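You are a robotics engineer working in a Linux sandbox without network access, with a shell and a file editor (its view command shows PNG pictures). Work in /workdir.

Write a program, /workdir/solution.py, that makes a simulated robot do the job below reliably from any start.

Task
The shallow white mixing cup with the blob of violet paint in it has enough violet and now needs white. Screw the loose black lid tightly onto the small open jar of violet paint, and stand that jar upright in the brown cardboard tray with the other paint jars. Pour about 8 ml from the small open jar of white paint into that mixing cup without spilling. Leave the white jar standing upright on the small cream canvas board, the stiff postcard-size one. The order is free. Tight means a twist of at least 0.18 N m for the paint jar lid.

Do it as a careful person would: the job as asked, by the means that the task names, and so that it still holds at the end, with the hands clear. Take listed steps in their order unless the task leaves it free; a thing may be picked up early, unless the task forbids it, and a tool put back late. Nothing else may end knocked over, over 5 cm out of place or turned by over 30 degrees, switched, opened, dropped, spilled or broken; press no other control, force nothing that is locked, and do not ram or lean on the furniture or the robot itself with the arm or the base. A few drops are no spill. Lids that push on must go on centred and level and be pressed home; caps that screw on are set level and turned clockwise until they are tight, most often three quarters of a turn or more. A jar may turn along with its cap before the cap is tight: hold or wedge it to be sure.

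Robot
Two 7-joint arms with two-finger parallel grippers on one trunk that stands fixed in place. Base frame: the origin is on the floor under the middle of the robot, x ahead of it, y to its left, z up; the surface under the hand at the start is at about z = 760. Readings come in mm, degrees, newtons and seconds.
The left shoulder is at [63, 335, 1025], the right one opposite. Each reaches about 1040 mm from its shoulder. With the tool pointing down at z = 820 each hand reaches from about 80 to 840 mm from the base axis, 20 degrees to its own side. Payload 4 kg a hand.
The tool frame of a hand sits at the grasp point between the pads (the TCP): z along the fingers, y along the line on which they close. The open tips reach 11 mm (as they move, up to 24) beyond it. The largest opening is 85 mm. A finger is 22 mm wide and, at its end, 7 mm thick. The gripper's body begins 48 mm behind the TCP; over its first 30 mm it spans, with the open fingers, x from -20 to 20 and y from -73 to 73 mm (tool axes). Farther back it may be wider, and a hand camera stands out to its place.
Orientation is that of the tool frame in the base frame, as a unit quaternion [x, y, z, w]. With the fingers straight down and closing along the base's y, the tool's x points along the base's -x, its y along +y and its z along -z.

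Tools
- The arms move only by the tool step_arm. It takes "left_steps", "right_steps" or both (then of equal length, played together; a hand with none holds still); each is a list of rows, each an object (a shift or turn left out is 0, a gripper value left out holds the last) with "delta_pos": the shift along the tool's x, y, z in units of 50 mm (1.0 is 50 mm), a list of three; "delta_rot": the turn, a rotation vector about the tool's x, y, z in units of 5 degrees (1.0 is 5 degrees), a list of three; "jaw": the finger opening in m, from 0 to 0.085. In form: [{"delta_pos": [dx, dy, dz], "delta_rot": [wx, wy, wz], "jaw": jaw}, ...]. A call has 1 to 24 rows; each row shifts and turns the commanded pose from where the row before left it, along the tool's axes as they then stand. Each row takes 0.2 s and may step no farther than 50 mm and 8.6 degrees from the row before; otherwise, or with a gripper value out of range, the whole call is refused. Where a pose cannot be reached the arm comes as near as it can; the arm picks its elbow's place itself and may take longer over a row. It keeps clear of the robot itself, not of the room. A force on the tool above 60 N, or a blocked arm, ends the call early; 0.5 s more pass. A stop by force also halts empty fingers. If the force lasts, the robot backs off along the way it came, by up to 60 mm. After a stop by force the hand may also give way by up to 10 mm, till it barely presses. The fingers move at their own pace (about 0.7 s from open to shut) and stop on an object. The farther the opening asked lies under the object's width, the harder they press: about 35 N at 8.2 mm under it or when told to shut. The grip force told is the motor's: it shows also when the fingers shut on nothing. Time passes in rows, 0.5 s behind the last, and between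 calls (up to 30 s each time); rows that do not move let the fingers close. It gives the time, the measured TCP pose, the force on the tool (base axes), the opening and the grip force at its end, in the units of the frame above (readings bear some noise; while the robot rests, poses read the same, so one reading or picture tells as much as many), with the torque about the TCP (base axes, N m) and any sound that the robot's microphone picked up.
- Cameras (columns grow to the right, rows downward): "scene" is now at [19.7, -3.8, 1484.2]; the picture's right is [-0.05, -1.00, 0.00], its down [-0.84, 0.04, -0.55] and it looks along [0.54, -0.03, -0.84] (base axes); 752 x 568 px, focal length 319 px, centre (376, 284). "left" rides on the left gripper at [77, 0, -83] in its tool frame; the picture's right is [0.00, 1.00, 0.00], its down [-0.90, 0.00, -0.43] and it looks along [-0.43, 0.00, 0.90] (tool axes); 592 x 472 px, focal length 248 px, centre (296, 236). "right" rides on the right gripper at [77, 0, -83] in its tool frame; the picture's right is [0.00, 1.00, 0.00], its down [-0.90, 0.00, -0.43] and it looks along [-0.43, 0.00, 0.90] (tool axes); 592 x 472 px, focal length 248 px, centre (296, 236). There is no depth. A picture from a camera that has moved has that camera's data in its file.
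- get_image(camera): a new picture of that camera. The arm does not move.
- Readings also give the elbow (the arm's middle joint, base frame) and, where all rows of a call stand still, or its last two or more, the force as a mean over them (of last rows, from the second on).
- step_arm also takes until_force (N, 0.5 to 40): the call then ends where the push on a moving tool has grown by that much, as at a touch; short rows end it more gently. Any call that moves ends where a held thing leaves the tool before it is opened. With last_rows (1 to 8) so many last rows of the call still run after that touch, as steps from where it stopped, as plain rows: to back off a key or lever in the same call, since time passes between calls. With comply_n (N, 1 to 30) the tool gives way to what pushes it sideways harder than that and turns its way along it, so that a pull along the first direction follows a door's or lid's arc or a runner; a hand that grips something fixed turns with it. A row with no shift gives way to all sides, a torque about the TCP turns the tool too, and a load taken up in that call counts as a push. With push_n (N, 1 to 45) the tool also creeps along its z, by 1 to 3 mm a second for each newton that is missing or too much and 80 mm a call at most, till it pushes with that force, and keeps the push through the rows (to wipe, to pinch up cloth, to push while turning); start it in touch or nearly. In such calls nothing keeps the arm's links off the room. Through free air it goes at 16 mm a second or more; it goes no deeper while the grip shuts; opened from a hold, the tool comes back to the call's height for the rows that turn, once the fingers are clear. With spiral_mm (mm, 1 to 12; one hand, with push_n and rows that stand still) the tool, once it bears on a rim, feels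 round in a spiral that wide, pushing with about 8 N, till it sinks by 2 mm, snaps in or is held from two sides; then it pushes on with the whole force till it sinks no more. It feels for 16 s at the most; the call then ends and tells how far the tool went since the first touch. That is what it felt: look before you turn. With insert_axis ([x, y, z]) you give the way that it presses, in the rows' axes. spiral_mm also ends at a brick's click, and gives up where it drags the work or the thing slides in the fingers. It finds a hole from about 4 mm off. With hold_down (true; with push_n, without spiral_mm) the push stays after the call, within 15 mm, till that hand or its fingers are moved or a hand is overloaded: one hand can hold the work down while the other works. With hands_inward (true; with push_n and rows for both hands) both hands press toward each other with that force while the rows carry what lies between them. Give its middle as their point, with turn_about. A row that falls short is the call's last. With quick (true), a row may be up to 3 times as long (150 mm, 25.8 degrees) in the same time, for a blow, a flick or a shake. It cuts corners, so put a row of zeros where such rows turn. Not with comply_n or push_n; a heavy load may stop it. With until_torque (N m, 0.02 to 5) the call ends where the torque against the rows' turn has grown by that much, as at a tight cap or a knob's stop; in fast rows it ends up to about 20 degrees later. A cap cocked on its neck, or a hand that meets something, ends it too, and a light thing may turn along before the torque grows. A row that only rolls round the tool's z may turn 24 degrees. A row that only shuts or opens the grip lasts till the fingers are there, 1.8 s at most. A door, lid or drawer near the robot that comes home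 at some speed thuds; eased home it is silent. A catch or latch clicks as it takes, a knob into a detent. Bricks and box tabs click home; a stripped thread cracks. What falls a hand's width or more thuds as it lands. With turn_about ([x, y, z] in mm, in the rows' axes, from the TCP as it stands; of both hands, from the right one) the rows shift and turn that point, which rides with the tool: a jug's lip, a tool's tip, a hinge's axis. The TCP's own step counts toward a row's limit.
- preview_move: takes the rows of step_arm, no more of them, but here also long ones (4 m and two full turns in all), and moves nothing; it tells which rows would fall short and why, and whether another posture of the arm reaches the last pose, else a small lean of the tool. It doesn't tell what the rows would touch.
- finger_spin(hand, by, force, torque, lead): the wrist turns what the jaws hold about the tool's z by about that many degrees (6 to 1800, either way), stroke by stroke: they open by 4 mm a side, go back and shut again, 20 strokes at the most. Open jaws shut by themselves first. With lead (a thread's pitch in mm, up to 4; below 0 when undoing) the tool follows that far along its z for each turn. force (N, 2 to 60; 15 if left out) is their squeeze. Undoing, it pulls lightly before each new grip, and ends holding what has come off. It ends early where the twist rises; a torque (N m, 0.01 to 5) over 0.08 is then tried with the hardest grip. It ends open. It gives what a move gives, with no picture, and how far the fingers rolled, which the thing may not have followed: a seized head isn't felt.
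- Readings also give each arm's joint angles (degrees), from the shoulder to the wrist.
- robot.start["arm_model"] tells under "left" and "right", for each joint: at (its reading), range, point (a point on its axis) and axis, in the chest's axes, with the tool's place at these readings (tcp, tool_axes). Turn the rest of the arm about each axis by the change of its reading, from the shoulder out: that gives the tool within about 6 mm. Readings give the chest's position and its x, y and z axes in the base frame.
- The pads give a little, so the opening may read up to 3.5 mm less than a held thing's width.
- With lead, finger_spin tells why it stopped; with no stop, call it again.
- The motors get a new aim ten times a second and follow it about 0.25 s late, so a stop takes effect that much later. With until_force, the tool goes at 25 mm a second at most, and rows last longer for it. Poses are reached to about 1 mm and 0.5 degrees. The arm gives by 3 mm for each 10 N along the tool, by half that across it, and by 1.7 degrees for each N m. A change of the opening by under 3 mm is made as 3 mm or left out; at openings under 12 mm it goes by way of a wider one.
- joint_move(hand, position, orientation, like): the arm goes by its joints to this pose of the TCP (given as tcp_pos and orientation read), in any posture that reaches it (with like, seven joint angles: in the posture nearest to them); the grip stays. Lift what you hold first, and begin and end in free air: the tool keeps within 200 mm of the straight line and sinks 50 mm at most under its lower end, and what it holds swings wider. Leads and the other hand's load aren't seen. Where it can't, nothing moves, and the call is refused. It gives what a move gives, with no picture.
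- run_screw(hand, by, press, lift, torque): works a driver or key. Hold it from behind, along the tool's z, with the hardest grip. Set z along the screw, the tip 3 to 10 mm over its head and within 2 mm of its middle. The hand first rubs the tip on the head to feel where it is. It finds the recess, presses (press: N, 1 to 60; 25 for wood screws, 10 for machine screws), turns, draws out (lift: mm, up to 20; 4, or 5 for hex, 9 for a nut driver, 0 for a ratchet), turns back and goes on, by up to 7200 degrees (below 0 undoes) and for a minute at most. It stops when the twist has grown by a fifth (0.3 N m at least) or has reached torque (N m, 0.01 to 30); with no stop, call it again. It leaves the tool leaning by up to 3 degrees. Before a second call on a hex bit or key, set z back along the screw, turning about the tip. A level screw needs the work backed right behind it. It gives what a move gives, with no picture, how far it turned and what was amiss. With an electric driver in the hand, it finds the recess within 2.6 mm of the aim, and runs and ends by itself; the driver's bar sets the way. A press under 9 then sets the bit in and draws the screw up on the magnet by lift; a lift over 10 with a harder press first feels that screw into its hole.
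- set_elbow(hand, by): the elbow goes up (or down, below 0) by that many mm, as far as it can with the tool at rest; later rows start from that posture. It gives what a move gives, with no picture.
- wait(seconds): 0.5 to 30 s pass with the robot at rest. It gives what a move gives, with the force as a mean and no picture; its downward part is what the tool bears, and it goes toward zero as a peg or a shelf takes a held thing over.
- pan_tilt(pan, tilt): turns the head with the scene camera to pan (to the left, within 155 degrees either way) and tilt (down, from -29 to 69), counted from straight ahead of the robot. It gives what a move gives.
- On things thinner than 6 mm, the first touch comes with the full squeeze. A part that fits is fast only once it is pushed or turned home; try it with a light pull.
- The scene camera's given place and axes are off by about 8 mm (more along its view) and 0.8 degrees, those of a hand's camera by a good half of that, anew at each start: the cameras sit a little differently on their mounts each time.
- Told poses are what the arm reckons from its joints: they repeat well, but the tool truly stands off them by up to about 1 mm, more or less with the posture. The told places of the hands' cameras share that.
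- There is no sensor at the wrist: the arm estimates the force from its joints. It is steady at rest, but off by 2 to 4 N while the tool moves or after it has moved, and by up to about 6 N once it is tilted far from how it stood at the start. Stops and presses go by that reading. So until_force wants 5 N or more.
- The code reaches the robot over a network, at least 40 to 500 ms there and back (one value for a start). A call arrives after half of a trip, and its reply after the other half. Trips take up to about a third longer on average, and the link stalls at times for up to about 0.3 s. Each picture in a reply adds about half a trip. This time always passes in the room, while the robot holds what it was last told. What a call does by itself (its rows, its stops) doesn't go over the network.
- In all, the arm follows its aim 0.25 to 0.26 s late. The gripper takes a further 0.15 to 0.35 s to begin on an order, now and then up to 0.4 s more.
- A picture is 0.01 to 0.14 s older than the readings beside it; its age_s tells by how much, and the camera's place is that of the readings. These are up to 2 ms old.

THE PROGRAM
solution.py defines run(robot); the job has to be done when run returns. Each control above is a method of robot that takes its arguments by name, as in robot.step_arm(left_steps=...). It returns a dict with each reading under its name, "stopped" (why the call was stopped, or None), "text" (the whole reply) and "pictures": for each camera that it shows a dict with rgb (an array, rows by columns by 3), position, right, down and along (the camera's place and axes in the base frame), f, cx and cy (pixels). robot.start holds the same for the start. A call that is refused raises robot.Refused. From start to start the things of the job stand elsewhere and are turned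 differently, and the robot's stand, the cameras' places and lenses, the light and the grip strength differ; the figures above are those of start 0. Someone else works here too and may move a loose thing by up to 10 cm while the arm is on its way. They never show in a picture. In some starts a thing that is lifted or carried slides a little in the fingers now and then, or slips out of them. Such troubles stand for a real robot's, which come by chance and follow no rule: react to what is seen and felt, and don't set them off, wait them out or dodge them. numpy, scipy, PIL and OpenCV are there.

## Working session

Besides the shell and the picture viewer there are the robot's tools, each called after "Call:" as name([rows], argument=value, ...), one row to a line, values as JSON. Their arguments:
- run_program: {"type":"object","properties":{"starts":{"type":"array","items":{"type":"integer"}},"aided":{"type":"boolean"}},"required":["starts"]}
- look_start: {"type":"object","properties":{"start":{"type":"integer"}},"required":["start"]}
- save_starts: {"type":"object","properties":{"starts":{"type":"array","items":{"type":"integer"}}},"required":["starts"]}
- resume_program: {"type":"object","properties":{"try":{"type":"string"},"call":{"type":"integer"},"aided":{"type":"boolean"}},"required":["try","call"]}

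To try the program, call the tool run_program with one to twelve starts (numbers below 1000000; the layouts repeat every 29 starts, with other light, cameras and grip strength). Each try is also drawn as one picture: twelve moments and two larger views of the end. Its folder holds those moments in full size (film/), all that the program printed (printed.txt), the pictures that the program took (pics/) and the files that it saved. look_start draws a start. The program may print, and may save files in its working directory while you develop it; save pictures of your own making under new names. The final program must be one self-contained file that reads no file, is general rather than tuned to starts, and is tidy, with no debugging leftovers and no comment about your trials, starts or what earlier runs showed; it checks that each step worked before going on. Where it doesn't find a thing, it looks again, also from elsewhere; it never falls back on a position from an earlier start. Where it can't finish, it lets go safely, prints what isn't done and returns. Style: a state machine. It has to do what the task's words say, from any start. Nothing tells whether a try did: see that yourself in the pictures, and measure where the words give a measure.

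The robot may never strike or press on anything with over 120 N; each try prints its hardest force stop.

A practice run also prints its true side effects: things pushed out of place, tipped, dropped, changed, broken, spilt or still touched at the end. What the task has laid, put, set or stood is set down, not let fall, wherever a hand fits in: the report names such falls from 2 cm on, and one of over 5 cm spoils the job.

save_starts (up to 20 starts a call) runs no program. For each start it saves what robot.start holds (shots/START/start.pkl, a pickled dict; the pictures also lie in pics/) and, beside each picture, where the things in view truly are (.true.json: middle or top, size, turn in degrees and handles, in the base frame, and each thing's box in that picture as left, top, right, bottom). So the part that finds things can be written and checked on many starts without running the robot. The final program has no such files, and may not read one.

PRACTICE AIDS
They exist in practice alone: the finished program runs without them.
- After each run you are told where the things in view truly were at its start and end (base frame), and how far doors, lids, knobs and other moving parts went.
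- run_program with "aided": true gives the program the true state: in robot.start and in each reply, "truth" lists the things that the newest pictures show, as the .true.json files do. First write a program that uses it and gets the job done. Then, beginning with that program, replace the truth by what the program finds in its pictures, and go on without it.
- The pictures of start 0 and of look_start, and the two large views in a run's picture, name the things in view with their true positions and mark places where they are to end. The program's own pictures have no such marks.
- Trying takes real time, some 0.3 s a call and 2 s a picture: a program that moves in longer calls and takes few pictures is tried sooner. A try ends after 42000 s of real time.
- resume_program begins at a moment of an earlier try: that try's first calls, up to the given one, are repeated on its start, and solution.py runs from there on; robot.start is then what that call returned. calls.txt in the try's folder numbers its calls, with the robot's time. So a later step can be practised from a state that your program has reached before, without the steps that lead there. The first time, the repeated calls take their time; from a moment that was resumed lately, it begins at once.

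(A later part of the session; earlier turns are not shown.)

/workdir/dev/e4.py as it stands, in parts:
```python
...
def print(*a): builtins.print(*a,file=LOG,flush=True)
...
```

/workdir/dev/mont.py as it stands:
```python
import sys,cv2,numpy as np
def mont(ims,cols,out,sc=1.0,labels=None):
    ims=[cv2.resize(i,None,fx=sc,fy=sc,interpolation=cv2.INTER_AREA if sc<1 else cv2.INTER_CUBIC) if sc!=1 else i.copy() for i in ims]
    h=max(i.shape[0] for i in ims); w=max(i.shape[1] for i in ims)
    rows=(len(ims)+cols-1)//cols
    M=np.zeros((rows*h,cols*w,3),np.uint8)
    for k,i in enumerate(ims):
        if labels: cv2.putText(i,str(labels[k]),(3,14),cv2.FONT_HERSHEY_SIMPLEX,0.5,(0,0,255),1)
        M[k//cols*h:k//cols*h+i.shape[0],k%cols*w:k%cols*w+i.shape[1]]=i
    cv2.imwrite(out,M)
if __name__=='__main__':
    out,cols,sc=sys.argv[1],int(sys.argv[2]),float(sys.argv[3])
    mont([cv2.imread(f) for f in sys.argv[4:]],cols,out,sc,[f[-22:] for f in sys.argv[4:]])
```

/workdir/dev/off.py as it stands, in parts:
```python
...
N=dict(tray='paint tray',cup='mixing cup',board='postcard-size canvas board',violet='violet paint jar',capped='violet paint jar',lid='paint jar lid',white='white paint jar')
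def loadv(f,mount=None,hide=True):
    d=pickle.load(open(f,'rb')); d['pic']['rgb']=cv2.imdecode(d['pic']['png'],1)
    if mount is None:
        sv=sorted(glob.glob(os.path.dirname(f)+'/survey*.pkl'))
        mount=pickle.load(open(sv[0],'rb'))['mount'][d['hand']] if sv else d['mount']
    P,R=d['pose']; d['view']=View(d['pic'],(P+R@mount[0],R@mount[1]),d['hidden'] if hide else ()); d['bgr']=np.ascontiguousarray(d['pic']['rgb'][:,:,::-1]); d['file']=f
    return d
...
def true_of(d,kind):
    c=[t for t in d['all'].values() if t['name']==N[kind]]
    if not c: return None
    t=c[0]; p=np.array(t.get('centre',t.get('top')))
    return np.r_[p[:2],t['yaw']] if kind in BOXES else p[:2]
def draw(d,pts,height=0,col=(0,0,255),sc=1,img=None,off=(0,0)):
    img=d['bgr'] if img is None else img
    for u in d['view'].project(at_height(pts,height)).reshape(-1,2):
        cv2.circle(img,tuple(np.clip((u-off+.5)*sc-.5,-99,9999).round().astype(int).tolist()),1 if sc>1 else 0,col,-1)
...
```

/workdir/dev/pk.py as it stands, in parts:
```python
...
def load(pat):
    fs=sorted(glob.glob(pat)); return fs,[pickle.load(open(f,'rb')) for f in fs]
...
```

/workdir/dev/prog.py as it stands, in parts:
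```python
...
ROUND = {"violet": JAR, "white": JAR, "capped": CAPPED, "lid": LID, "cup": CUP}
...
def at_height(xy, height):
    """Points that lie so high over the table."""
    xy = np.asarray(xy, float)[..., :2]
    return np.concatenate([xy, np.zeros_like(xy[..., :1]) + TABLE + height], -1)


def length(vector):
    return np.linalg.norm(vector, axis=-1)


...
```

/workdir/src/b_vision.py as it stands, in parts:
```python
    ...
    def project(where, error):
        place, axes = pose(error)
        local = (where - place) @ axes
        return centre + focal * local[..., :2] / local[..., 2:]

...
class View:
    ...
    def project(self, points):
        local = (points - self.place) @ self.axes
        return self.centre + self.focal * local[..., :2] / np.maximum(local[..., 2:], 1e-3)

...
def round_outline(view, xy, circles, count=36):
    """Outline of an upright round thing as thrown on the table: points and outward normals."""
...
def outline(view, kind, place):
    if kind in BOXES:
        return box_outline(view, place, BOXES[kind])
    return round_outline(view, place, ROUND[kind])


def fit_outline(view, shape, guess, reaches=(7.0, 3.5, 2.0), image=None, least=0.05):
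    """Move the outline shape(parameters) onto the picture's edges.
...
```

```bash
cd /workdir && grep -v "^   \. .* joint" runs/009_start9/log.txt | awk '/STATE seat_lid/,/STATE recover/' | cut -c1-175 | sed 's/ q \[.*\]//' | head -150
```

```text
STATE seat_lid 149.7 real 161
   . 151.4 step_ l 4  [498.6, -120.0, 96.6, 16.8, 0.1] w 29.2 26.4 F [0.2, -1.3, -0.9] Tz -0.01 -0.28
   . 152.6 step_ l 2  [497.7, -120.9, 95.9, 17.2, -0.3] w 29.2 26.1 F [0.1, -1.1, -1.4] Tz -0.13 -0.27
   . 153.9 step_ l 2  [498.6, -120.9, 95.8, 16.8, 0.1] w 29.2 26.0 F [-0.4, -1.8, -1.2] Tz -0.13 -0.26
   . 155.1 step_ l 2  [497.7, -119.7, 96.6, 17.2, 0.2] w 29.2 26.3 F [-0.3, -2.0, -1.3] Tz -0.09 -0.27
  pic 13 left
  lid_in_hand [497.4, -116.6]
  mouth_of_jar [499.4, -120.0]
   . 157.4 step_ l 4  [498.9, -120.4, 40.5, 16.8, -0.0] w 29.2 24.9 F [2.8, -1.5, 1.4] Tz 0.07 -0.27
   . 158.7 step_ l 2  [500.4, -120.4, 42.0, 16.8, -0.0] w 29.2 25.7 F [1.7, -1.1, 1.1] Tz -0.05 -0.26
   . 159.9 step_ l 2  [499.2, -119.6, 40.6, 17.2, -0.0] w 29.2 25.7 F [1.6, -1.3, 0.6] Tz -0.03 -0.27
   . 161.1 step_ l 2  [499.2, -120.8, 40.6, 17.2, -0.0] w 29.2 25.3 F [1.7, -1.1, 0.3] Tz -0.15 -0.27
   . 163.2 step_ l 8 {'until_force': 5.0} [499.7, -120.6, 37.9, 16.8, 0.1] w 29.2 26.3 F [1.6, -0.8, 0.9] Tz 0.01 -0.27 stopped in row 6 (left
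   . 164.4 step_ l 1  [498.9, -120.4, 40.4, 16.8, -0.0] w 29.2 25.9 F [1.5, -1.7, -1.5] Tz -0.05 -0.28
   . 165.6 step_ l 2  [498.8, -119.2, 41.4, 17.2, -0.0] w 29.2 25.5 F [1.8, -1.7, -1.4] Tz -0.08 -0.27
   . 167.1 step_ l 2  [499.4, -119.5, 41.0, 16.8, 0.1] w 29.2 26.0 F [1.5, -1.5, -0.5] Tz 0.04 -0.27
   . 168.4 step_ l 2  [499.0, -120.0, 40.7, 17.1, -0.1] w 29.2 26.0 F [2.1, -1.6, -0.5] Tz 0.01 -0.26
   . 169.7 step_ l 2  [498.6, -119.5, 41.2, 16.7, 0.0] w 29.2 25.8 F [2.4, -0.9, -0.5] Tz 0.07 -0.27
   . 171.6 step_ l 9 {'until_force': 5.0} [498.9, -119.7, 37.8, 17.1, 0.0] w 29.2 26.3 F [2.4, -0.6, 1.2] Tz 0.11 -0.27 stopped in row 6 (left
   . 172.7 step_ l 1  [498.2, -119.3, 41.0, 17.1, 0.0] w 29.2 25.6 F [1.9, -1.0, -0.8] Tz 0.07 -0.26
   . 174.0 step_ l 2  [500.2, -119.2, 40.7, 17.1, 0.0] w 29.2 25.4 F [1.3, -0.7, -1.0] Tz -0.07 -0.28
   . 176.0 step_ l 8 {'until_force': 5.0} [500.4, -119.7, 37.8, 16.8, -0.0] w 29.2 25.6 F [2.0, -1.2, 0.3] Tz -0.07 -0.27 stopped in row 6 (le
   . 177.0 step_ l 1  [500.2, -119.8, 41.1, 16.9, -0.0] w 29.2 25.8 F [2.1, -1.4, -1.0] Tz -0.12 -0.28
   . 178.2 step_ l 2  [498.3, -119.8, 40.6, 16.9, 0.1] w 29.2 25.9 F [2.1, -1.2, -0.5] Tz 0.03 -0.26
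   . 179.4 step_ l 2  [498.9, -121.7, 40.8, 16.9, -0.0] w 29.2 25.6 F [2.2, -1.3, 0.1] Tz -0.07 -0.27
   . 180.8 step_ l 2  [498.6, -120.4, 41.2, 17.4, 0.1] w 29.2 25.5 F [2.2, -0.7, 1.1] Tz -0.01 -0.28
   . 182.0 step_ l 2  [497.7, -120.7, 41.2, 16.9, -0.0] w 29.2 25.7 F [2.7, 0.0, 1.7] Tz 0.04 -0.26
   . 183.9 step_ l 9 {'until_force': 5.0} [498.5, -120.6, 37.7, 16.9, -0.0] w 29.2 26.0 F [2.3, 0.6, 3.4] Tz 0.16 -0.27 stopped in row 6 (left
   . 185.0 step_ l 1  [498.2, -120.9, 41.1, 16.9, 0.1] w 29.2 25.6 F [1.0, 1.4, 1.4] Tz -0.03 -0.27
   . 186.3 step_ l 2  [499.2, -118.2, 41.0, 16.8, -0.0] w 29.2 25.8 F [0.9, 0.9, 2.0] Tz -0.2 -0.27
   . 187.6 step_ l 2  [500.1, -118.1, 40.8, 16.9, -0.0] w 29.2 25.8 F [0.7, 1.1, 1.8] Tz -0.23 -0.27
   . 188.8 step_ l 2  [500.2, -119.0, 40.3, 17.4, 0.2] w 29.2 25.5 F [0.5, 1.7, 0.9] Tz -0.07 -0.26
   . 190.1 step_ l 2  [498.9, -118.3, 41.6, 16.8, -0.5] w 29.2 25.8 F [1.3, 1.1, 0.4] Tz -0.08 -0.27
   . 192.2 step_ l 9 {'until_force': 5.0} [499.9, -119.2, 37.8, 16.8, -0.0] w 29.2 26.3 F [1.7, 0.8, 1.2] Tz 0.05 -0.26 stopped in row 6 (left
   . 193.4 step_ l 1  [500.0, -119.4, 40.4, 16.9, 0.1] w 29.2 25.9 F [2.2, 1.0, -0.2] Tz -0.1 -0.27
   . 194.7 step_ l 2  [499.3, -120.7, 41.6, 16.8, -0.0] w 29.2 26.0 F [2.3, 0.8, -0.6] Tz -0.21 -0.27
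   . 196.0 step_ l 2  [499.6, -121.6, 40.9, 17.2, -0.0] w 29.2 25.3 F [1.6, 1.4, -0.4] Tz 0.06 -0.27
   . 198.0 step_ l 8 {'until_force': 5.0} [499.6, -122.0, 37.7, 16.9, 0.2] w 29.2 26.3 F [0.7, -0.2, 1.5] Tz 0.05 -0.27 stopped in row 6 (left
   . 199.1 step_ l 1  [499.8, -121.8, 41.0, 16.9, 0.1] w 29.2 25.8 F [1.3, -1.2, -0.4] Tz -0.27 -0.26
   . 200.5 step_ l 2  [500.5, -121.1, 40.9, 16.9, 0.1] w 29.2 26.1 F [1.3, -1.9, -0.5] Tz -0.07 -0.26
   . 201.7 step_ l 2  [500.9, -121.0, 40.7, 17.4, -0.4] w 29.2 26.2 F [2.2, -1.8, -0.7] Tz 0.01 -0.26
   . 203.7 step_ l 8 {'until_force': 5.0} [501.4, -121.3, 37.7, 16.9, 0.1] w 29.2 26.0 F [2.1, -2.0, 0.5] Tz 0.0 -0.25 stopped in row 5 (left 
   . 204.8 step_ l 1  [501.3, -121.4, 41.2, 16.9, 0.1] w 29.2 25.8 F [2.0, -2.4, 0.2] Tz -0.2 -0.27
   . 206.1 step_ l 2  [497.7, -118.7, 40.8, 16.9, -0.1] w 29.2 25.8 F [2.1, -2.0, -0.4] Tz -0.05 -0.27
   . 207.3 step_ l 2  [497.5, -120.0, 40.5, 16.9, -0.1] w 29.2 25.7 F [1.7, -1.2, -0.7] Tz 0.01 -0.27
   . 208.6 step_ l 2  [497.9, -119.4, 40.8, 17.4, 0.1] w 29.2 25.1 F [1.1, -2.5, 0.3] Tz -0.1 -0.26
   . 210.7 step_ l 8 {'until_force': 5.0} [497.9, -119.2, 37.7, 17.1, -0.1] w 29.2 25.9 F [0.6, -2.9, 0.7] Tz 0.1 -0.26 stopped in row 6 (left
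   . 211.7 step_ l 1  [497.8, -119.3, 41.2, 17.1, -0.1] w 29.2 25.6 F [0.1, -2.6, -0.7] Tz 0.01 -0.26
   . 213.0 step_ l 2  [498.8, -118.5, 41.0, 17.1, -0.2] w 29.2 25.3 F [0.7, -1.8, -0.8] Tz -0.24 -0.26
   . 214.9 step_ l 8 {'until_force': 5.0} [499.3, -118.7, 37.9, 17.0, -0.0] w 29.2 25.6 F [1.5, -1.8, -1.0] Tz 0.04 -0.24 stopped in row 5 (le
   . 215.9 step_ l 1  [498.5, -118.7, 41.2, 17.0, 0.1] w 29.2 25.5 F [0.9, -1.1, -2.0] Tz -0.27 -0.24
   . 217.2 step_ l 2  [500.7, -120.5, 40.8, 17.0, -0.0] w 29.2 26.2 F [0.3, -0.8, -0.9] Tz 0.1 -0.24
   . 218.4 step_ l 2  [499.8, -121.8, 40.8, 17.0, -0.0] w 29.2 25.4 F [0.9, -0.7, -0.3] Tz 0.03 -0.23
   . 219.7 step_ l 2  [500.6, -120.6, 40.8, 17.0, -0.0] w 29.2 25.4 F [0.7, -1.3, -0.1] Tz -0.04 -0.25
   . 220.9 step_ l 2  [500.6, -120.6, 40.8, 17.0, -0.0] w 29.2 25.2 F [0.8, -1.2, 0.0] Tz -0.03 -0.24
   . 223.7 step_ l 8 {'until_force': 5.0} [500.4, -121.7, 32.3, 17.0, 0.0] w 29.2 25.7 F [1.6, -1.3, 1.3] Tz -0.01 -0.26 stopped in row 8 (lef
STATE screw_lid 223.7 real 264
   . 227.8 step_ l 16 {'until_torque': 0.6, 'push_n': 5.0} [501.3, -121.5, 35.9, -47.1, 0.0] w 29.2 25.9 F [1.5, -2.7, 4.1] Tz -0.09 -0.33
   . 229.1 wait l 0 {'seconds': 0.5} [501.4, -121.5, 35.9, -47.1, 0.0] w 29.2 25.9 F [1.5, -2.8, 4.2] Tz -0.1 -0.32
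   . 231.2 step_ l 2  [501.2, -121.4, 35.9, -47.1, -0.1] w 38.1 0.1 F [2.2, -3.8, -0.6] Tz -0.19 -0.27
   . 234.8 step_ l 14  [503.2, -119.9, 33.1, 17.2, 0.1] w 38.4 1.3 F [4.3, 0.3, 4.0] Tz -0.26 -0.25
   . 236.1 step_ l 2  [497.4, -123.0, 33.5, 16.9, -0.1] w 38.1 0.1 F [2.2, -0.3, 1.7] Tz 0.01 -0.4
   . 237.4 step_ l 2  [500.7, -122.0, 34.9, 16.3, -0.1] w 38.1 0.1 F [0.1, 0.1, 0.4] Tz 0.03 -0.33
   . 239.2 step_ l 2  [500.5, -122.0, 34.9, 16.3, -0.1] w 29.2 25.6 F [0.0, 0.2, 0.5] Tz 0.04 -0.33
   . 244.0 step_ l 16 {'until_torque': 0.6} [501.3, -121.1, 34.7, -47.2, -0.3] w 29.2 25.6 F [1.3, -0.5, 0.2] Tz -0.11 -0.15
   . 245.4 wait l 0 {'seconds': 0.5} [501.3, -121.2, 34.7, -47.2, -0.3] w 29.2 25.5 F [1.4, -0.6, 0.2] Tz -0.12 -0.15
   . 247.9 step_ l 2  [501.0, -121.4, 35.5, -47.2, -0.3] w 38.4 0.1 F [0.6, -1.1, 0.2] Tz -0.18 -0.35
   . 251.6 step_ l 14  [500.9, -121.6, 34.7, 17.0, -0.0] w 38.4 0.0 F [0.4, -0.8, -0.3] Tz -0.21 -0.35
   . 253.5 step_ l 2  [501.0, -121.6, 34.8, 16.9, -0.0] w 28.9 25.2 F [0.6, -0.8, -0.1] Tz -0.16 -0.35
   . 258.0 step_ l 16 {'until_torque': 0.6} [501.5, -121.6, 34.2, -47.2, -0.1] w 28.9 25.7 F [2.4, -2.0, 0.0] Tz -0.07 -0.48
   . 259.4 wait l 0 {'seconds': 0.5} [501.5, -121.5, 34.3, -47.2, -0.1] w 28.9 25.8 F [2.5, -2.0, 0.0] Tz -0.07 -0.47
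   . 261.1 step_ l 2  [501.4, -121.1, 35.0, -47.2, 0.1] w 38.1 0.0 F [2.3, -1.6, -0.7] Tz -0.31 -0.35
   . 264.7 step_ l 14  [500.6, -121.3, 35.3, 17.0, 0.0] w 38.1 0.2 F [3.6, -0.2, 0.4] Tz -0.09 -0.34
   . 266.4 step_ l 2  [500.6, -121.6, 35.3, 17.0, -0.0] w 28.9 26.2 F [3.3, -1.2, 0.2] Tz -0.15 -0.32
   . 271.4 step_ l 16 {'until_torque': 0.6} [501.3, -121.2, 34.9, -46.7, -0.1] w 28.9 25.9 F [2.4, -1.7, 0.5] Tz 0.02 -0.24
   . 272.8 wait l 0 {'seconds': 0.5} [501.3, -121.2, 35.0, -46.7, -0.1] w 28.9 25.9 F [2.6, -1.6, 0.5] Tz 0.02 -0.23
   . 274.4 step_ l 2  [501.2, -121.2, 35.0, -46.7, -0.1] w 38.1 0.0 F [2.0, -0.5, 0.5] Tz 0.0 -0.29
   . 278.1 step_ l 14  [500.9, -120.9, 35.3, 17.1, 0.3] w 38.1 0.0 F [0.4, -1.1, 0.7] Tz -0.11 -0.28
   . 279.4 step_ l 2  [500.3, -122.2, 34.4, 16.4, -0.2] w 38.1 0.1 F [1.0, -0.7, 0.1] Tz -0.15 -0.27
   . 280.7 step_ l 2  [500.3, -120.8, 35.8, 17.4, 0.4] w 38.1 0.0 F [1.1, -0.6, -0.5] Tz -0.18 -0.28
   . 281.9 step_ l 2  [500.2, -122.0, 34.3, 16.9, -0.2] w 38.1 0.0 F [1.4, -0.5, 0.8] Tz -0.09 -0.28
   . 283.8 step_ l 2  [500.4, -121.9, 34.7, 16.9, -0.1] w 28.9 25.6 F [1.6, -0.2, 1.5] Tz -0.09 -0.29
   . 287.9 step_ l 16 {'until_torque': 0.6} [501.2, -121.7, 34.1, -47.0, -0.4] w 28.9 25.4 F [1.4, 1.9, 1.9] Tz -0.08 -0.2
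   . 289.2 wait l 0 {'seconds': 0.5} [501.1, -121.5, 34.1, -47.0, -0.3] w 28.9 25.2 F [1.3, 0.8, 1.0] Tz -0.09 -0.18
   . 290.9 step_ l 2  [501.1, -121.5, 34.2, -47.0, -0.3] w 38.1 0.1 F [1.3, -0.1, 0.8] Tz -0.07 -0.09
   . 294.6 step_ l 14  [500.3, -122.3, 36.1, 17.0, -0.0] w 38.1 0.0 F [3.0, -1.4, -1.1] Tz -0.11 -0.09
   . 295.9 step_ l 2  [500.2, -121.5, 34.8, 16.9, -0.0] w 37.7 0.0 F [2.7, -1.7, -0.4] Tz 0.01 -0.1
   . 297.6 step_ l 2  [500.5, -121.6, 35.0, 17.0, -0.0] w 28.9 25.8 F [2.9, -2.1, -0.4] Tz -0.02 -0.13
   . 301.6 step_ l 16 {'until_torque': 0.6} [501.1, -121.4, 34.5, -46.9, -0.2] w 28.9 26.7 F [2.4, -1.2, 1.1] Tz 0.03 -0.32
   . 303.1 wait l 0 {'seconds': 0.5} [501.1, -121.5, 34.5, -46.9, -0.2] w 28.9 25.4 F [2.6, -1.1, 0.9] Tz 0.03 -0.33
   . 304.7 step_ l 2  [501.1, -120.3, 34.7, -46.9, -0.2] w 38.1 0.0 F [2.6, -0.6, 1.4] Tz -0.01 -0.14
   . 308.3 step_ l 14  [501.1, -122.0, 35.1, 16.8, 0.1] w 38.1 0.1 F [3.2, 0.2, -0.5] Tz -0.09 -0.09
   . 309.6 step_ l 2  [499.8, -122.4, 35.0, 16.8, 0.1] w 38.1 0.2 F [3.7, -0.1, -0.6] Tz -0.05 -0.09
   . 310.8 step_ l 2  [500.4, -121.7, 34.8, 17.4, -0.1] w 38.1 0.1 F [3.0, -0.1, -0.1] Tz -0.05 -0.09
   . 312.4 step_ l 2  [500.4, -122.0, 34.9, 17.4, -0.1] w 29.2 26.0 F [2.8, -0.9, -0.4] Tz -0.07 -0.1
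   . 316.5 step_ l 16 {'until_torque': 0.6} [501.2, -121.6, 34.7, -46.2, -0.2] w 29.2 25.7 F [0.5, 1.2, 1.4] Tz 0.31 -0.48
   . 317.8 wait l 0 {'seconds': 0.5} [501.1, -121.6, 34.7, -46.2, -0.3] w 29.2 25.7 F [0.6, 1.3, 0.9] Tz 0.3 -0.47
   . 319.3 step_ l 2  [500.9, -122.1, 34.7, -46.7, -0.3] w 38.1 0.1 F [1.4, 0.8, 0.6] Tz 0.01 -0.28
   . 322.9 step_ l 14  [499.9, -121.7, 34.9, 17.0, 0.0] w 38.1 0.0 F [2.5, 0.1, 1.1] Tz -0.07 -0.29
   . 324.6 step_ l 2  [500.1, -121.9, 35.1, 17.0, 0.1] w 29.2 25.2 F [2.8, -0.3, 1.2] Tz -0.09 -0.34
   . 326.3 step_ l 16 {'until_torque': 0.6} [500.6, -122.4, 35.0, 7.8, 0.1] w 28.9 26.1 F [2.1, 1.3, -0.8] Tz -0.08 -0.32 stopped in row 4 (le
   . 327.6 wait l 0 {'seconds': 0.5} [500.6, -122.4, 34.8, 7.8, 0.1] w 28.9 25.9 F [2.5, 1.4, -1.0] Tz -0.11 -0.3
   . 329.2 step_ l 2  [500.6, -122.4, 34.8, 7.8, 0.1] w 38.1 0.0 F [1.7, 1.4, -1.1] Tz -0.05 -0.33
   . 330.7 step_ l 3  [499.9, -121.9, 35.0, 17.0, 0.1] w 38.1 0.0 F [1.2, 0.6, 1.3] Tz -0.11 -0.33
   . 332.5 step_ l 2  [500.1, -122.2, 35.2, 17.0, 0.1] w 29.2 25.7 F [2.1, -0.9, 1.2] Tz -0.01 -0.31
   . 335.9 step_ l 16 {'until_torque': 0.6} [500.0, -122.0, 35.3, -4.4, -0.2] w 29.2 25.9 F [1.0, -1.0, 0.2] Tz 0.33 -0.22 stopped in row 7 (l
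   . 337.3 wait l 0 {'seconds': 0.5} [500.0, -122.0, 35.3, -4.4, -0.2] w 29.2 25.5 F [1.5, -1.1, 0.3] Tz 0.32 -0.19
   . 339.0 step_ l 2  [500.1, -122.0, 35.3, -4.9, -0.2] w 38.1 0.0 F [1.7, -0.8, 0.1] Tz 0.11 -0.23
   . 341.0 step_ l 6  [500.4, -121.7, 34.9, 17.1, 0.2] w 38.1 0.0 F [1.7, -1.5, 1.7] Tz -0.26 -0.28
   . 342.6 step_ l 2  [500.5, -121.5, 35.2, 17.1, -0.3] w 28.9 26.2 F [1.9, -1.1, 2.3] Tz -0.19 -0.33
   . 344.0 step_ l 16 {'until_torque': 0.6} [500.2, -121.5, 35.2, 13.9, 0.0] w 28.9 25.5 F [1.9, -0.7, 1.7] Tz -0.05 0.1 stopped in row 3 (lef
   . 345.3 wait l 0 {'seconds': 0.5} [500.2, -121.5, 35.2, 13.9, 0.0] w 28.9 26.1 F [1.7, -0.6, 1.4] Tz -0.07 0.12
   . 346.9 step_ l 2  [500.4, -121.7, 35.5, 14.4, 0.0] w 38.1 0.0 F [2.2, -0.5, 1.2] Tz 0.01 -0.08
   . 348.1 step_ l 2  [500.2, -121.8, 34.8, 16.9, 0.0] w 37.7 0.0 F [3.0, -1.1, 1.6] Tz -0.03 -0.07
   . 350.0 step_ l 2  [500.1, -121.7, 35.0, 16.9, -0.2] w 28.9 25.8 F [2.5, 0.3, 1.3] Tz 0.04 -0.13
   . 356.5 step_ l 16 {'until_torque': 0.6} [500.6, -123.8, 35.0, -46.0, -0.5] w 28.9 25.2 F [-0.1, -3.6, 0.8] Tz 0.6 -0.7
   . 357.9 wait l 0 {'seconds': 0.5} [500.5, -123.8, 35.0, -46.0, -0.5] w 28.9 25.4 F [-0.7, -3.6, 0.7] Tz 0.59 -0.71
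   . 359.6 step_ l 2  [501.2, -122.8, 34.6, -47.1, -0.5] w 38.1 0.0 F [0.6, -1.9, 1.3] Tz -0.12 -0.25
   . 363.2 step_ l 14  [500.4, -121.7, 35.0, 16.9, 0.1] w 37.7 0.1 F [1.5, -1.9, 0.8] Tz -0.04 -0.26
   . 364.8 step_ l 2  [500.3, -121.4, 35.1, 16.9, 0.1] w 29.2 25.6 F [1.4, -1.3, 0.8] Tz 0.0 -0.27
   . 366.2 step_ l 16 {'until_torque': 0.6} [499.6, -121.4, 35.1, 12.2, 0.3] w 29.2 25.8 F [1.2, -0.8, 0.9] Tz -0.3 0.01 stopped in row 3 (lef
   . 367.7 wait l 0 {'seconds': 0.5} [499.8, -121.5, 35.1, 12.2, 0.3] w 29.2 26.2 F [0.4, -1.1, 1.0] Tz -0.31 0.03
   . 369.3 step_ l 2  [500.9, -121.5, 35.7, 12.7, 0.3] w 38.1 0.0 F [3.5, -1.9, 1.4] Tz -0.03 -0.3
   . 370.6 step_ l 2  [499.7, -122.0, 34.9, 17.0, 0.3] w 38.1 0.1 F [2.8, -1.9, 2.4] Tz -0.02 -0.33
   . 371.8 step_ l 2  [500.6, -121.8, 35.1, 17.1, -0.3] w 38.1 0.0 F [1.8, -2.6, 2.1] Tz 0.04 -0.32
   . 373.5 step_ l 2  [500.3, -121.4, 34.7, 17.0, -0.3] w 29.2 26.3 F [2.4, -2.4, 1.7] Tz 0.1 -0.36
   . 379.3 step_ l 16 {'until_torque': 0.6} [497.9, -123.6, 34.5, -42.6, -0.2] w 28.9 25.3 F [0.5, -0.5, 0.3] Tz 0.13 -0.46 stopped in row 16 
   . 380.7 wait l 0 {'seconds': 0.5} [498.0, -123.6, 34.7, -42.5, -0.2] w 28.9 25.8 F [0.3, -0.1, 0.3] Tz 0.1 -0.43
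   . 382.4 step_ l 2  [498.4, -123.5, 34.9, -42.5, -0.2] w 38.1 0.0 F [1.0, 0.6, 2.1] Tz -0.11 -0.25
   . 386.0 step_ l 13  [500.5, -121.9, 34.9, 16.9, 0.3] w 38.1 0.3 F [2.2, -1.4, 2.5] Tz -0.07 -0.16
   . 387.7 step_ l 2  [500.1, -120.0, 35.7, 16.9, 0.2] w 29.2 25.6 F [-0.2, 1.7, 3.6] Tz 0.01 -0.4
   . 392.7 step_ l 16 {'until_torque': 0.6} [499.5, -122.3, 35.4, -21.9, 0.4] w 29.2 26.2 F [1.6, 1.5, 1.9] Tz 0.05 -0.26 stopped in row 11 (l
   . 394.1 wait l 0 {'seconds': 0.5} [499.8, -122.4, 35.4, -21.8, 0.4] w 29.2 25.6 F [0.8, 0.5, 0.6] Tz 0.03 -0.23
   . 395.5 step_ l 2  [499.8, -122.4, 35.4, -21.8, 0.4] w 38.4 0.1 F [1.5, -0.5, 0.4] Tz 0.14 -0.41
   . 398.2 step_ l 9  [500.8, -121.7, 35.5, 17.1, 0.1] w 38.1 0.0 F [0.9, -1.4, 2.4] Tz 0.04 -0.44
   . 399.4 step_ l 2  [500.9, -121.6, 35.3, 17.1, 0.1] w 38.4 0.1 F [0.9, -1.4, 3.3] Tz 0.03 -0.44
   . 401.1 step_ l 2  [500.9, -119.8, 36.0, 17.1, 0.1] w 28.9 25.9 F [-0.3, 2.6, 6.0] Tz -0.22 -0.51
   . 402.4 step_ l 16 {'until_torque': 0.6} [500.9, -120.3, 36.0, 14.1, -0.1] w 28.9 25.8 F [1.4, -0.6, 1.0] Tz -0.13 -0.17 stopped in row 3 (
   . 403.8 wait l 0 {'seconds': 0.5} [501.1, -120.6, 36.1, 14.0, 0.0] w 28.9 25.8 F [1.5, -0.8, -0.2] Tz -0.15 -0.15
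   . 405.4 step_ l 2  [500.9, -121.0, 36.6, 14.6, -0.1] w 38.1 0.0 F [2.1, -1.8, 0.8] Tz -0.03 -0.3
   . 406.8 step_ l 2  [501.4, -120.6, 36.3, 16.7, -0.1] w 38.1 0.0 F [2.1, -1.8, 2.8] Tz -0.09 -0.28
   . 408.0 step_ l 2  [500.6, -122.2, 35.7, 17.2, 0.4] w 38.1 0.1 F [2.8, -1.4, 3.5] Tz 0.0 -0.27
   . 409.3 step_ l 2  [500.4, -122.0, 35.3, 16.8, -0.2] w 38.4 0.5 F [2.3, -1.0, 4.9] Tz -0.11 -0.26
   . 410.9 step_ l 2  [499.6, -121.2, 35.8, 16.9, -0.2] w 28.9 26.0 F [1.3, 0.8, 6.6] Tz -0.17 -0.25
   . 412.4 step_ l 16 {'until_torque': 0.6} [499.6, -121.2, 35.8, 13.4, -0.2] w 28.9 26.4 F [1.9, 0.3, 0.2] Tz -0.18 -0.16 stopped in row 3 (l
   . 413.8 wait l 0 {'seconds': 0.5} [499.7, -121.7, 35.9, 13.4, -0.2] w 28.9 26.0 F [2.2, 0.3, -0.3] Tz -0.19 -0.14
   . 415.4 step_ l 2  [500.0, -122.0, 36.1, 13.4, -0.2] w 38.1 0.1 F [1.2, -1.6, 0.7] Tz -0.09 -0.31
   . 416.7 step_ l 2  [501.0, -121.5, 36.1, 17.1, -0.2] w 38.1 0.1 F [2.9, -1.2, 2.4] Tz -0.22 -0.3
   . 417.9 step_ l 2  [500.3, -121.6, 35.7, 17.0, 0.2] w 38.1 0.0 F [3.2, -0.6, 4.1] Tz -0.16 -0.3
   . 419.2 step_ l 2  [500.4, -121.9, 35.6, 17.0, 0.2] w 38.4 0.2 F [2.5, -0.5, 5.6] Tz -0.13 -0.31
```

```bash
cd /workdir && grep -h "find\|STATE" runs/009_start{9,18,0}/log.txt | grep -v "STATE survey" | cut -c1-100 | awk '/find/{ if ($3!=0) print; next} {print}' | head -70; cat > dev/t_ov.py <<'E'
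exec(open('dev/off.py').read())
# overlay the true outline: t_ov.py kind out files...
kind=sys.argv[1]; ims=[]
for f in sys.argv[3:]:
    d=loadv(f); T=true_of(d,kind); v=d['view']
    c=v.project(at_height(T[:2],15)); r=int(max(30,ROUND[kind][:,0].max()*2.3*v.focal/length(at_height(T[:2],15)-v.place)))
    off=np.round(c).astype(int)-r
    M=np.array([[1,0,-off[0]],[0,1,-off[1]]],float); crop=cv2.warpAffine(d['bgr'],M,(2*r,2*r))
    sc=400/(2*r); im=cv2.resize(crop,(400,400),interpolation=cv2.INTER_CUBIC)
    draw(d,round_outline(v,T,ROUND[kind],72)[0],0,(0,0,255),sc,im,off)
    ims.append(im)
while len(ims)%3: ims.append(ims[0]*0)
cv2.imwrite(sys.argv[2],np.vstack([np.hstack(ims[i:i+3]) for i in range(0,len(ims),3)]))
E
python3 dev/t_ov.py violet /tmp/a.png runs/009_start9/v00[789]*.pkl runs/009_start9/v010*.pkl runs/009_start18/v00[78]*.pkl
```

```text
STATE hold_jar 54.4 real 60
STATE shift_jar 54.4 real 61
  find violet 135.0 [705.7, -160.9] ERR [-3.3, 2.1] 0.0s
  find violet 40.0 [707.4, -161.4] ERR [-1.6, 1.6] 0.0s
STATE hold_jar 99.0 real 99
  find violet 135.0 [497.3, -120.4] ERR [-3.7, 0.6] 0.0s
  find violet 40.0 [498.0, -120.4] ERR [-3.0, 0.6] 0.0s
STATE take_lid 117.6 real 117
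  find lid 135.0 [647.6, 190.8] ERR [-2.4, 0.8] 0.0s
  find lid 40.0 [647.9, 191.0] ERR [-2.1, 1.0] 0.0s
STATE seat_lid 149.7 real 161
STATE screw_lid 223.7 real 264
STATE recover 446.5 real 611
STATE hold_jar 516.2 real 685
  find capped 135.0 [489.5, -122.0] ERR [-3.5, 1.0] 0.0s
  find capped 40.0 [490.0, -122.1] ERR [-3.0, 0.9] 0.0s
STATE reach_for_lid 549.2 real 713
STATE screw_lid 564.0 real 731
STATE hold_jar 53.7 real 61
  find violet 135.0 [523.2, 97.0] ERR [0.2, -4.0] 0.0s
  find violet 40.0 [523.3, 96.9] ERR [0.3, -4.1] 0.0s
STATE take_lid 81.7 real 83
  find lid 135.0 [647.1, 139.6] ERR [-2.9, -0.4] 0.0s
  find lid 40.0 [647.5, 139.7] ERR [-2.5, -0.3] 0.0s
STATE seat_lid 108.5 real 120
STATE screw_lid 140.8 real 169
STATE recover 306.2 real 468
STATE hold_jar 359.8 real 529
  find capped 135.0 [520.3, 80.3] ERR [1.3, -3.7] 0.0s
  find capped 40.0 [520.0, 81.1] ERR [1.0, -2.9] 0.0s
STATE reach_for_lid 387.8 real 552
STATE screw_lid 403.5 real 574
STATE hold_jar 48.6 real 58
STATE shift_jar 48.6 real 58
  find violet 135.0 [640.8, -134.3] ERR [-3.2, 0.7] 0.0s
  find violet 40.0 [641.3, -134.0] ERR [-2.7, 1.0] 0.0s
STATE hold_jar 88.1 real 97
  find violet 135.0 [537.9, -99.9] ERR [-3.1, 0.1] 0.0s
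  find violet 40.0 [538.2, -99.4] ERR [-2.8, 0.6] 0.0s
STATE take_lid 101.3 real 112
  find lid 135.0 [599.8, 241.5] ERR [-0.2, 1.5] 0.0s
  find lid 40.0 [601.3, 241.9] ERR [1.3, 1.9] 0.0s
STATE seat_lid 128.0 real 151
STATE screw_lid 160.1 real 197
STATE take_capped 268.9 real 360
STATE recover 275.6 real 368
STATE take_capped 310.2 real 419
STATE recover 330.3 real 438
STATE recover 335.2 real 443
STATE recover 339.4 real 448
STATE recover 343.5 real 452
STATE recover 347.7 real 456
STATE recover 351.9 real 461
STATE recover 356.1 real 465
STATE recover 360.4 real 470
STATE recover 364.6 real 473
STATE recover 368.8 real 478
STATE recover 373.0 real 482
STATE recover 377.1 real 486
STATE recover 381.3 real 491
STATE recover 385.5 real 495
STATE recover 389.8 real 500
STATE recover 394.0 real 505
STATE recover 398.2 real 509
STATE recover 402.4 real 514
STATE recover 406.6 real 518
```

View /tmp/a.png

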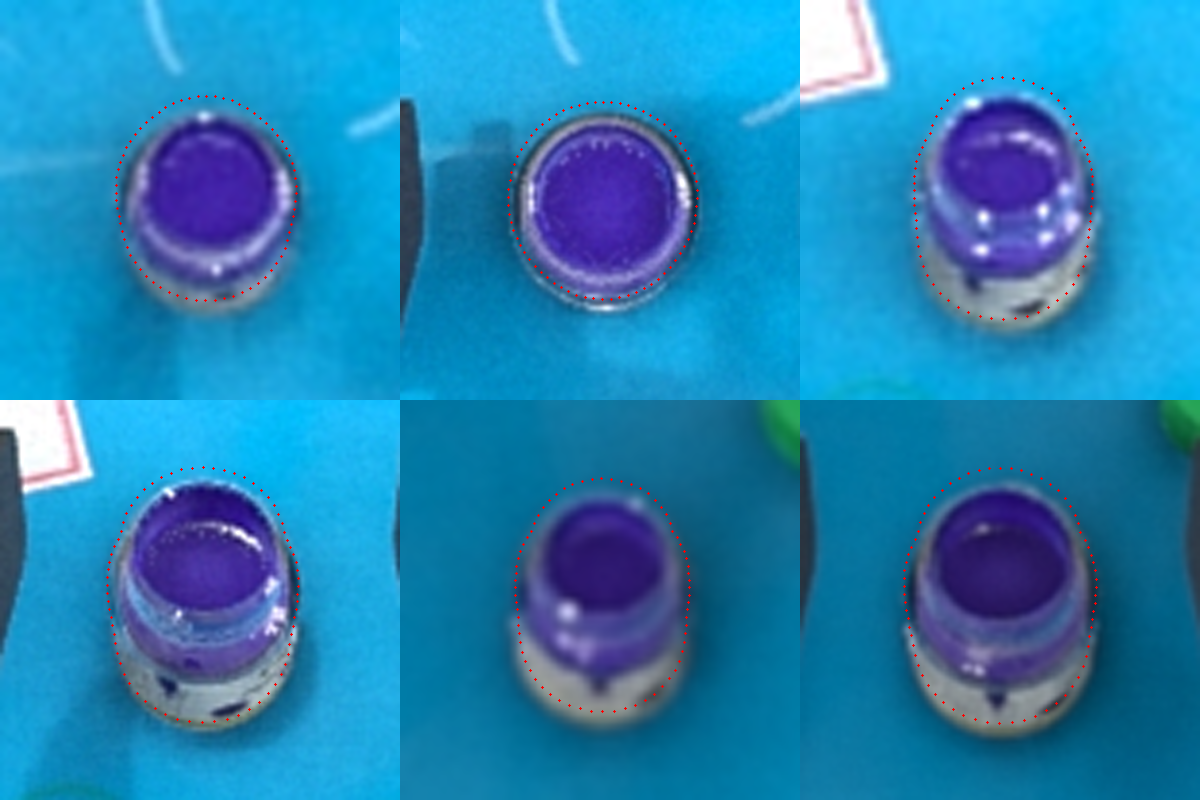

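```bash
cd /workdir && cat > dev/t_bias.py <<'E'
exec(open('dev/off.py').read())
obs=[]
for r in sys.argv[1:]:
    for f in sorted(glob.glob(r+'/v*.pkl')):
        d=loadv(f); v=d['view']
        for k in ('violet','white','lid','cup'):
            ts=[t for t in d['truth'] if t['name']==N[k]]
            if k=='lid': ts=[t for t in ts if t['centre'][2]<770]
            if not ts or k in d['holds'].values() or ts[0].get('tilt',0)>3: continue
            if k=='violet' and 'lid' not in d['known'] and d['state']!='survey': continue
            if k=='violet' and d['state']=='survey' and int(os.path.basename(f)[1:4])>6: continue
            T=np.array(ts[0].get('centre',ts[0].get('top')))[:2]
            p,good,vis=fit_outline(v,lambda p:outline(v,k,p),T)
            if vis<0.95 or good<0.7 or length(p-T)>9: continue
            h=ROUND[k][-1,1]/2
            P,R=d['pose']
            obs.append(dict(run=r,hand=d['hand'],k=k,f=f,P=P,R=R,cam=(v.place-P)@R,ray=(at_height(p,h)-v.place)@R,T=(at_height(T,h)-P)@R))
pickle.dump(obs,open('/tmp/obs.pkl','wb')); print(len(obs))
E
python3 dev/t_bias.py runs/007_* runs/008_* runs/009_*; cat > /tmp/fit.py <<'E'
import pickle,numpy as np
from scipy.optimize import least_squares
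from scipy.spatial.transform import Rotation as Ro
obs=pickle.load(open('/tmp/obs.pkl','rb'))
def res(e,obs):
    o=[]
    for b in obs:
        ray=Ro.from_rotvec(np.radians(e[3:])).apply(b['ray']); ray/=np.linalg.norm(ray)
        w=b['T']-b['cam']-e[:3]; r=w-ray*(w@ray); o.append(r/(0.7+np.linalg.norm(w)/400))
    return np.r_[np.ravel(o),e[:3]/4,e[3:]/1]
print('all',np.sqrt(np.mean(res(np.zeros(6),obs)**2)))
f=least_squares(res,np.zeros(6),args=(obs,),loss='soft_l1');print(f.x.round(2),np.sqrt(np.mean(f.fun**2)))
for key in sorted({(b['run'],b['hand']) for b in obs}):
    s=[b for b in obs if (b['run'],b['hand'])==key]
    g=least_squares(res,np.zeros(6),args=(s,),loss='soft_l1');print(key,len(s),g.x.round(1),np.sqrt(np.mean(g.fun**2)).round(2),np.sqrt(np.mean(res(f.x,s)[:-6]**2)).round(2), 'cam',s[0]['cam'].round(1))
E
python3 /tmp/fit.py
```

```text
76
all 0.8466608232960866
[ 3.02  0.21  1.08  0.01 -0.31 -0.08] 0.6328214620378148
('runs/008_start9', 'left') 7 [-0.2 -1.4 -0.3 -0.3  0.2 -0.4] 0.45 0.68 cam [ 80.3  -0.8 -86.5]
('runs/008_start9', 'right') 4 [ 2.8  0.6 -1.5  0.2 -0.2  0.1] 0.42 0.76 cam [ 73.8  -0.6 -83.2]
('runs/009_start0', 'left') 11 [-0.8  1.5 -0.8  0.1  0.2 -0. ] 0.33 0.73 cam [ 81.9   2.  -87.2]
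('runs/009_start0', 'right') 7 [ 5.4  0.6  1.3  0.3 -0.7 -0.2] 0.57 0.72 cam [ 78.2   3.6 -87.7]
('runs/009_start18', 'left') 13 [ 1.7  1.5  1.1  0.2 -0.1 -0.1] 0.42 0.49 cam [ 75.1  -0.6 -83.7]
('runs/009_start18', 'right') 12 [ 3.7 -0.8  1.4 -0.1 -0.3 -0. ] 0.39 0.52 cam [ 83.7   0.8 -88.1]
('runs/009_start9', 'left') 12 [ 0.9  1.2 -0.1  0.1  0.1 -0.3] 0.42 0.65 cam [ 80.3  -0.8 -86.5]
('runs/009_start9', 'right') 10 [ 4.1  0.1  0.9 -0.  -0.4  0.2] 0.49 0.66 cam [ 73.8  -0.5 -83.2]
```

```bash
cd /workdir && cat > /tmp/fit2.py <<'E'
import pickle,numpy as np,os
obs=pickle.load(open('/tmp/obs.pkl','rb'))
for b in obs:
    if '009' not in b['run']: continue
    ray=b['ray']/np.linalg.norm(b['ray']); w=b['T']-b['cam']; r=w-ray*(w@ray)
    print(b['run'][5:],b['hand'][0],os.path.basename(b['f'])[:-4],b['k'],'lean %.0f'%np.degrees(np.arccos(-b['R'][2,2])),'T',b['T'].round(),'res tool',r.round(1),'base',(b['R']@r).round(1))
E
python3 /tmp/fit2.py | sort -k2,2 -k1,1 -s
```

```text
009_start0 l v001_survey white lean 0 T [115.  66. 267.] res tool [ 1.  -0.  -0.1] base [-1.  -0.   0.1]
009_start0 l v001_survey lid lean 0 T [-222.   42.  281.] res tool [ 0.6 -0.8  0.6] base [-0.6 -0.8 -0.6]
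009_start0 l v001_survey cup lean 0 T [108. -33. 271.] res tool [ 1.  -0.8 -0.1] base [-1.  -0.8  0.1]
009_start0 l v002_survey violet lean 0 T [-367.  104.  251.] res tool [ 0.2  1.2 -0.1] base [1.2 0.2 0.1]
009_start0 l v002_survey white lean 0 T [  33. -276.  253.] res tool [-0.4  0.7  0.5] base [ 0.7 -0.4 -0.5]
009_start0 l v002_survey lid lean 0 T [  8.  61. 264.] res tool [ 0.2  0.9 -0.1] base [0.9 0.2 0.1]
009_start0 l v002_survey cup lean 0 T [ -66. -270.  257.] res tool [0.  1.1 0.9] base [ 1.1  0.  -0.9]
009_start0 l v011_take_lid lid lean 0 T [ -0.   1. 185.] res tool [0.2 1.5 0.1] base [ 0.2 -1.5 -0.1]
009_start0 l v012_take_lid lid lean 0 T [-1.  3. 40.] res tool [-0.9  1.9 -0.6] base [-1.  -1.9  0.6]
009_start0 l v015_survey white lean 0 T [ -40. -323.  222.] res tool [-0.5 -0.1 -0.3] base [-0.3 -0.4  0.3]
009_start0 l v015_survey cup lean 0 T [-131. -283.  226.] res tool [-0.1 -0.2 -0.3] base [-0.2 -0.1  0.3]
009_start18 l v001_survey violet lean 0 T [-147. -100.  266.] res tool [-0.3 -0.5 -0.3] base [ 0.3 -0.5  0.3]
009_start18 l v001_survey white lean 0 T [-29. -15. 267.] res tool [0.9 0.2 0.3] base [-0.9  0.2 -0.3]
009_start18 l v001_survey lid lean 0 T [-274.  -61.  280.] res tool [1.5 0.8 1.6] base [-1.5  0.8 -1.6]
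009_start18 l v001_survey cup lean 0 T [   9. -239.  270.] res tool [1.  0.1 0.2] base [-1.   0.1 -0.2]
009_start18 l v002_survey violet lean 0 T [-129.  -17.  252.] res tool [-1.   0.7 -0.6] base [ 0.7 -1.   0.6]
009_start18 l v002_survey white lean 0 T [ -43. -135.  252.] res tool [0.2 0.  0.1] base [ 0.   0.2 -0.1]
009_start18 l v002_survey lid lean 0 T [-90. 110. 267.] res tool [2.5 0.4 1.1] base [ 0.4  2.5 -1.1]
009_start18 l v003_survey lid lean 22 T [-165.   12.  197.] res tool [2.7 1.3 2.3] base [ 3.4 -1.3 -1.1]
009_start18 l v009_take_lid lid lean 0 T [  4.   4. 185.] res tool [2.5 1.1 0.7] base [ 2.8  0.3 -0.7]
009_start18 l v010_take_lid lid lean 0 T [ 5.  3. 40.] res tool [1.7 1.  1. ] base [ 2. -0. -1.]
009_start18 l v012_survey white lean 0 T [ 21.  21. 238.] res tool [1.2 1.1 0.1] base [-0.7  1.4 -0.1]
009_start18 l v012_survey cup lean 0 T [ -21. -203.  242.] res tool [1.2 0.7 0.8] base [-0.9  1.1 -0.8]
009_start18 l v013_survey white lean 0 T [ -62. -161.  221.] res tool [0.9 0.7 0.8] base [ 0.9  0.6 -0.8]
009_start9 l v001_survey white lean 0 T [ 10.  73. 269.] res tool [0.9 0.2 0.1] base [-0.9  0.2 -0.1]
009_start9 l v001_survey lid lean 0 T [-273.  -10.  282.] res tool [1.1 1.  1.1] base [-1.1  1.  -1.1]
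009_start9 l v001_survey cup lean 0 T [  76. -117.  273.] res tool [ 0.6 -0.9 -0.3] base [-0.6 -0.9  0.3]
009_start9 l v002_survey white lean 0 T [  45. -170.  250.] res tool [-0.3  0.7  0.3] base [ 0.7 -0.3 -0.3]
009_start9 l v002_survey lid lean 0 T [-40. 113. 264.] res tool [ 1.1  1.4 -0.1] base [1.4 1.1 0.1]
009_start9 l v003_survey violet lean 22 T [-106.  316.  207.] res tool [ 2.8  3.  -1.4] base [ 2.  -3.   2.3]
009_start9 l v003_survey lid lean 22 T [-166.  -37.  198.] res tool [2.1 2.5 2.2] base [ 2.8 -2.5 -1.3]
009_start9 l v011_take_lid lid lean 0 T [  2.   7. 185.] res tool [1.6 1.9 0.4] base [ 2.3 -0.8 -0.4]
009_start9 l v012_take_lid lid lean 0 T [ 2.  4. 40.] res tool [1.  1.9 0.6] base [ 1.8 -1.2 -0.6]
009_start9 l v014_survey white lean 0 T [ 86.  91. 238.] res tool [ 1.4  0.5 -0.1] base [-1.2  0.9  0.1]
009_start9 l v014_survey cup lean 0 T [  84. -110.  243.] res tool [ 0.7 -0.5 -0.2] base [-0.8 -0.3  0.2]
009_start9 l v015_survey white lean 0 T [   6. -227.  220.] res tool [-0.5  0.5  0.2] base [ 0.3 -0.7 -0.2]
009_start0 r v004_survey violet lean 0 T [-267.   64.  268.] res tool [-2.6  0.4 -2.5] base [2.6 0.4 2.5]
009_start0 r v005_survey violet lean 0 T [ -93. -103.  251.] res tool [-0.7 -1.8 -0.9] base [1.8 0.7 0.9]
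009_start0 r v006_survey violet lean 22 T [-166.  -16.  183.] res tool [0.3 0.2 0.3] base [ 0.4 -0.2 -0.2]
009_start0 r v007_shift_jar violet lean 45 T [-81.   1. 160.] res tool [2.4 0.8 1.6] base [ 2.9 -0.8  0.6]
009_start0 r v008_shift_jar violet lean 45 T [-30.   2.  48.] res tool [2.  0.9 1.7] base [ 2.7 -0.9  0.2]
009_start0 r v009_hold_jar violet lean 66 T [-123.    0.  142.] res tool [ 2.2 -0.6  1.9] base [ 2.7 -0.1  1.2]
009_start0 r v010_hold_jar violet lean 66 T [-36.   0.  38.] res tool [ 1.9 -0.2  1.8] base [ 2.4 -0.5  1. ]
009_start18 r v004_survey violet lean 0 T [-144.  300.  270.] res tool [ 1.4  1.2 -0.2] base [-1.4  1.2  0.1]
009_start18 r v004_survey white lean 0 T [-26. 385. 270.] res tool [2.5 0.2 0.6] base [-2.4  0.2 -0.6]
009_start18 r v004_survey cup lean 0 T [ 12. 161. 272.] res tool [1.7 0.6 0.1] base [-1.7  0.6 -0.1]
009_start18 r v005_survey violet lean 0 T [-331.   15.  251.] res tool [-0.9 -1.2 -1. ] base [1.2 0.9 1. ]
009_start18 r v007_hold_jar violet lean 66 T [-124.    2.  140.] res tool [ 2.7 -0.2  2.5] base [-0.2  3.4  1.5]
009_start18 r v008_hold_jar violet lean 66 T [-35.  -0.  39.] res tool [ 2.7 -0.3  2.6] base [-0.3  3.5  1.4]
009_start18 r v008_hold_jar white lean 66 T [  -1. -118.  117.] res tool [ 2.  -0.8  0.4] base [-0.8  1.2  1.7]
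009_start18 r v008_hold_jar lid lean 66 T [-32. 127.  80.] res tool [ 1.9 -0.1  1.4] base [-0.1  2.   1.2]
009_start18 r v015_survey white lean 0 T [-107.  330.  239.] res tool [2.  0.2 1. ] base [-2.  -0.5 -1. ]
009_start18 r v015_survey cup lean 0 T [  6. 132. 242.] res tool [1.5 0.3 0.3] base [-1.5 -0.3 -0.3]
009_start18 r v018_hold_jar white lean 66 T [-71. -82. 259.] res tool [ 2.2 -0.3  0.9] base [-0.8  1.6  1.6]
009_start18 r v019_hold_jar white lean 66 T [ 16. -83. 157.] res tool [ 2.1 -0.4  0.5] base [-0.7  1.2  1.7]
009_start9 r v004_survey violet lean 0 T [-333.   37.  267.] res tool [-1.2 -0.7 -1.2] base [ 1.2 -0.7  1.2]
009_start9 r v004_survey cup lean 0 T [ 77. 284. 272.] res tool [ 0.4  0.4 -0.3] base [-0.4  0.4  0.3]
009_start9 r v005_survey violet lean 0 T [ -68. -169.  250.] res tool [ 0.9 -2.6 -0.9] base [ 2.6 -0.9  0.9]
009_start9 r v006_survey violet lean 22 T [-105.   12.  207.] res tool [1.8 0.1 1.1] base [ 2.  -0.1 -0.4]
009_start9 r v007_shift_jar violet lean 45 T [-80.  -1. 161.] res tool [ 3.1 -0.8  2. ] base [ 3.2 -2.   0.8]
009_start9 r v008_shift_jar violet lean 45 T [-29.  -2.  49.] res tool [1.8 0.  1.4] base [ 1.6 -1.6  0.2]
009_start9 r v009_hold_jar violet lean 66 T [-122.    2.  143.] res tool [ 2.6 -0.4  2.3] base [ 3.1 -0.5  1.4]
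009_start9 r v009_hold_jar lid lean 66 T [-110. -337.  207.] res tool [ 2.4 -0.6  0.8] base [1.8 0.2 1.9]
009_start9 r v010_hold_jar violet lean 66 T [-35.  -1.  39.] res tool [ 2.1 -0.1  1.9] base [ 2.5 -0.5  1.1]
009_start9 r v017_survey cup lean 0 T [ 26. 269. 242.] res tool [0.9 0.1 0.1] base [-0.9 -0.2 -0.1]
```

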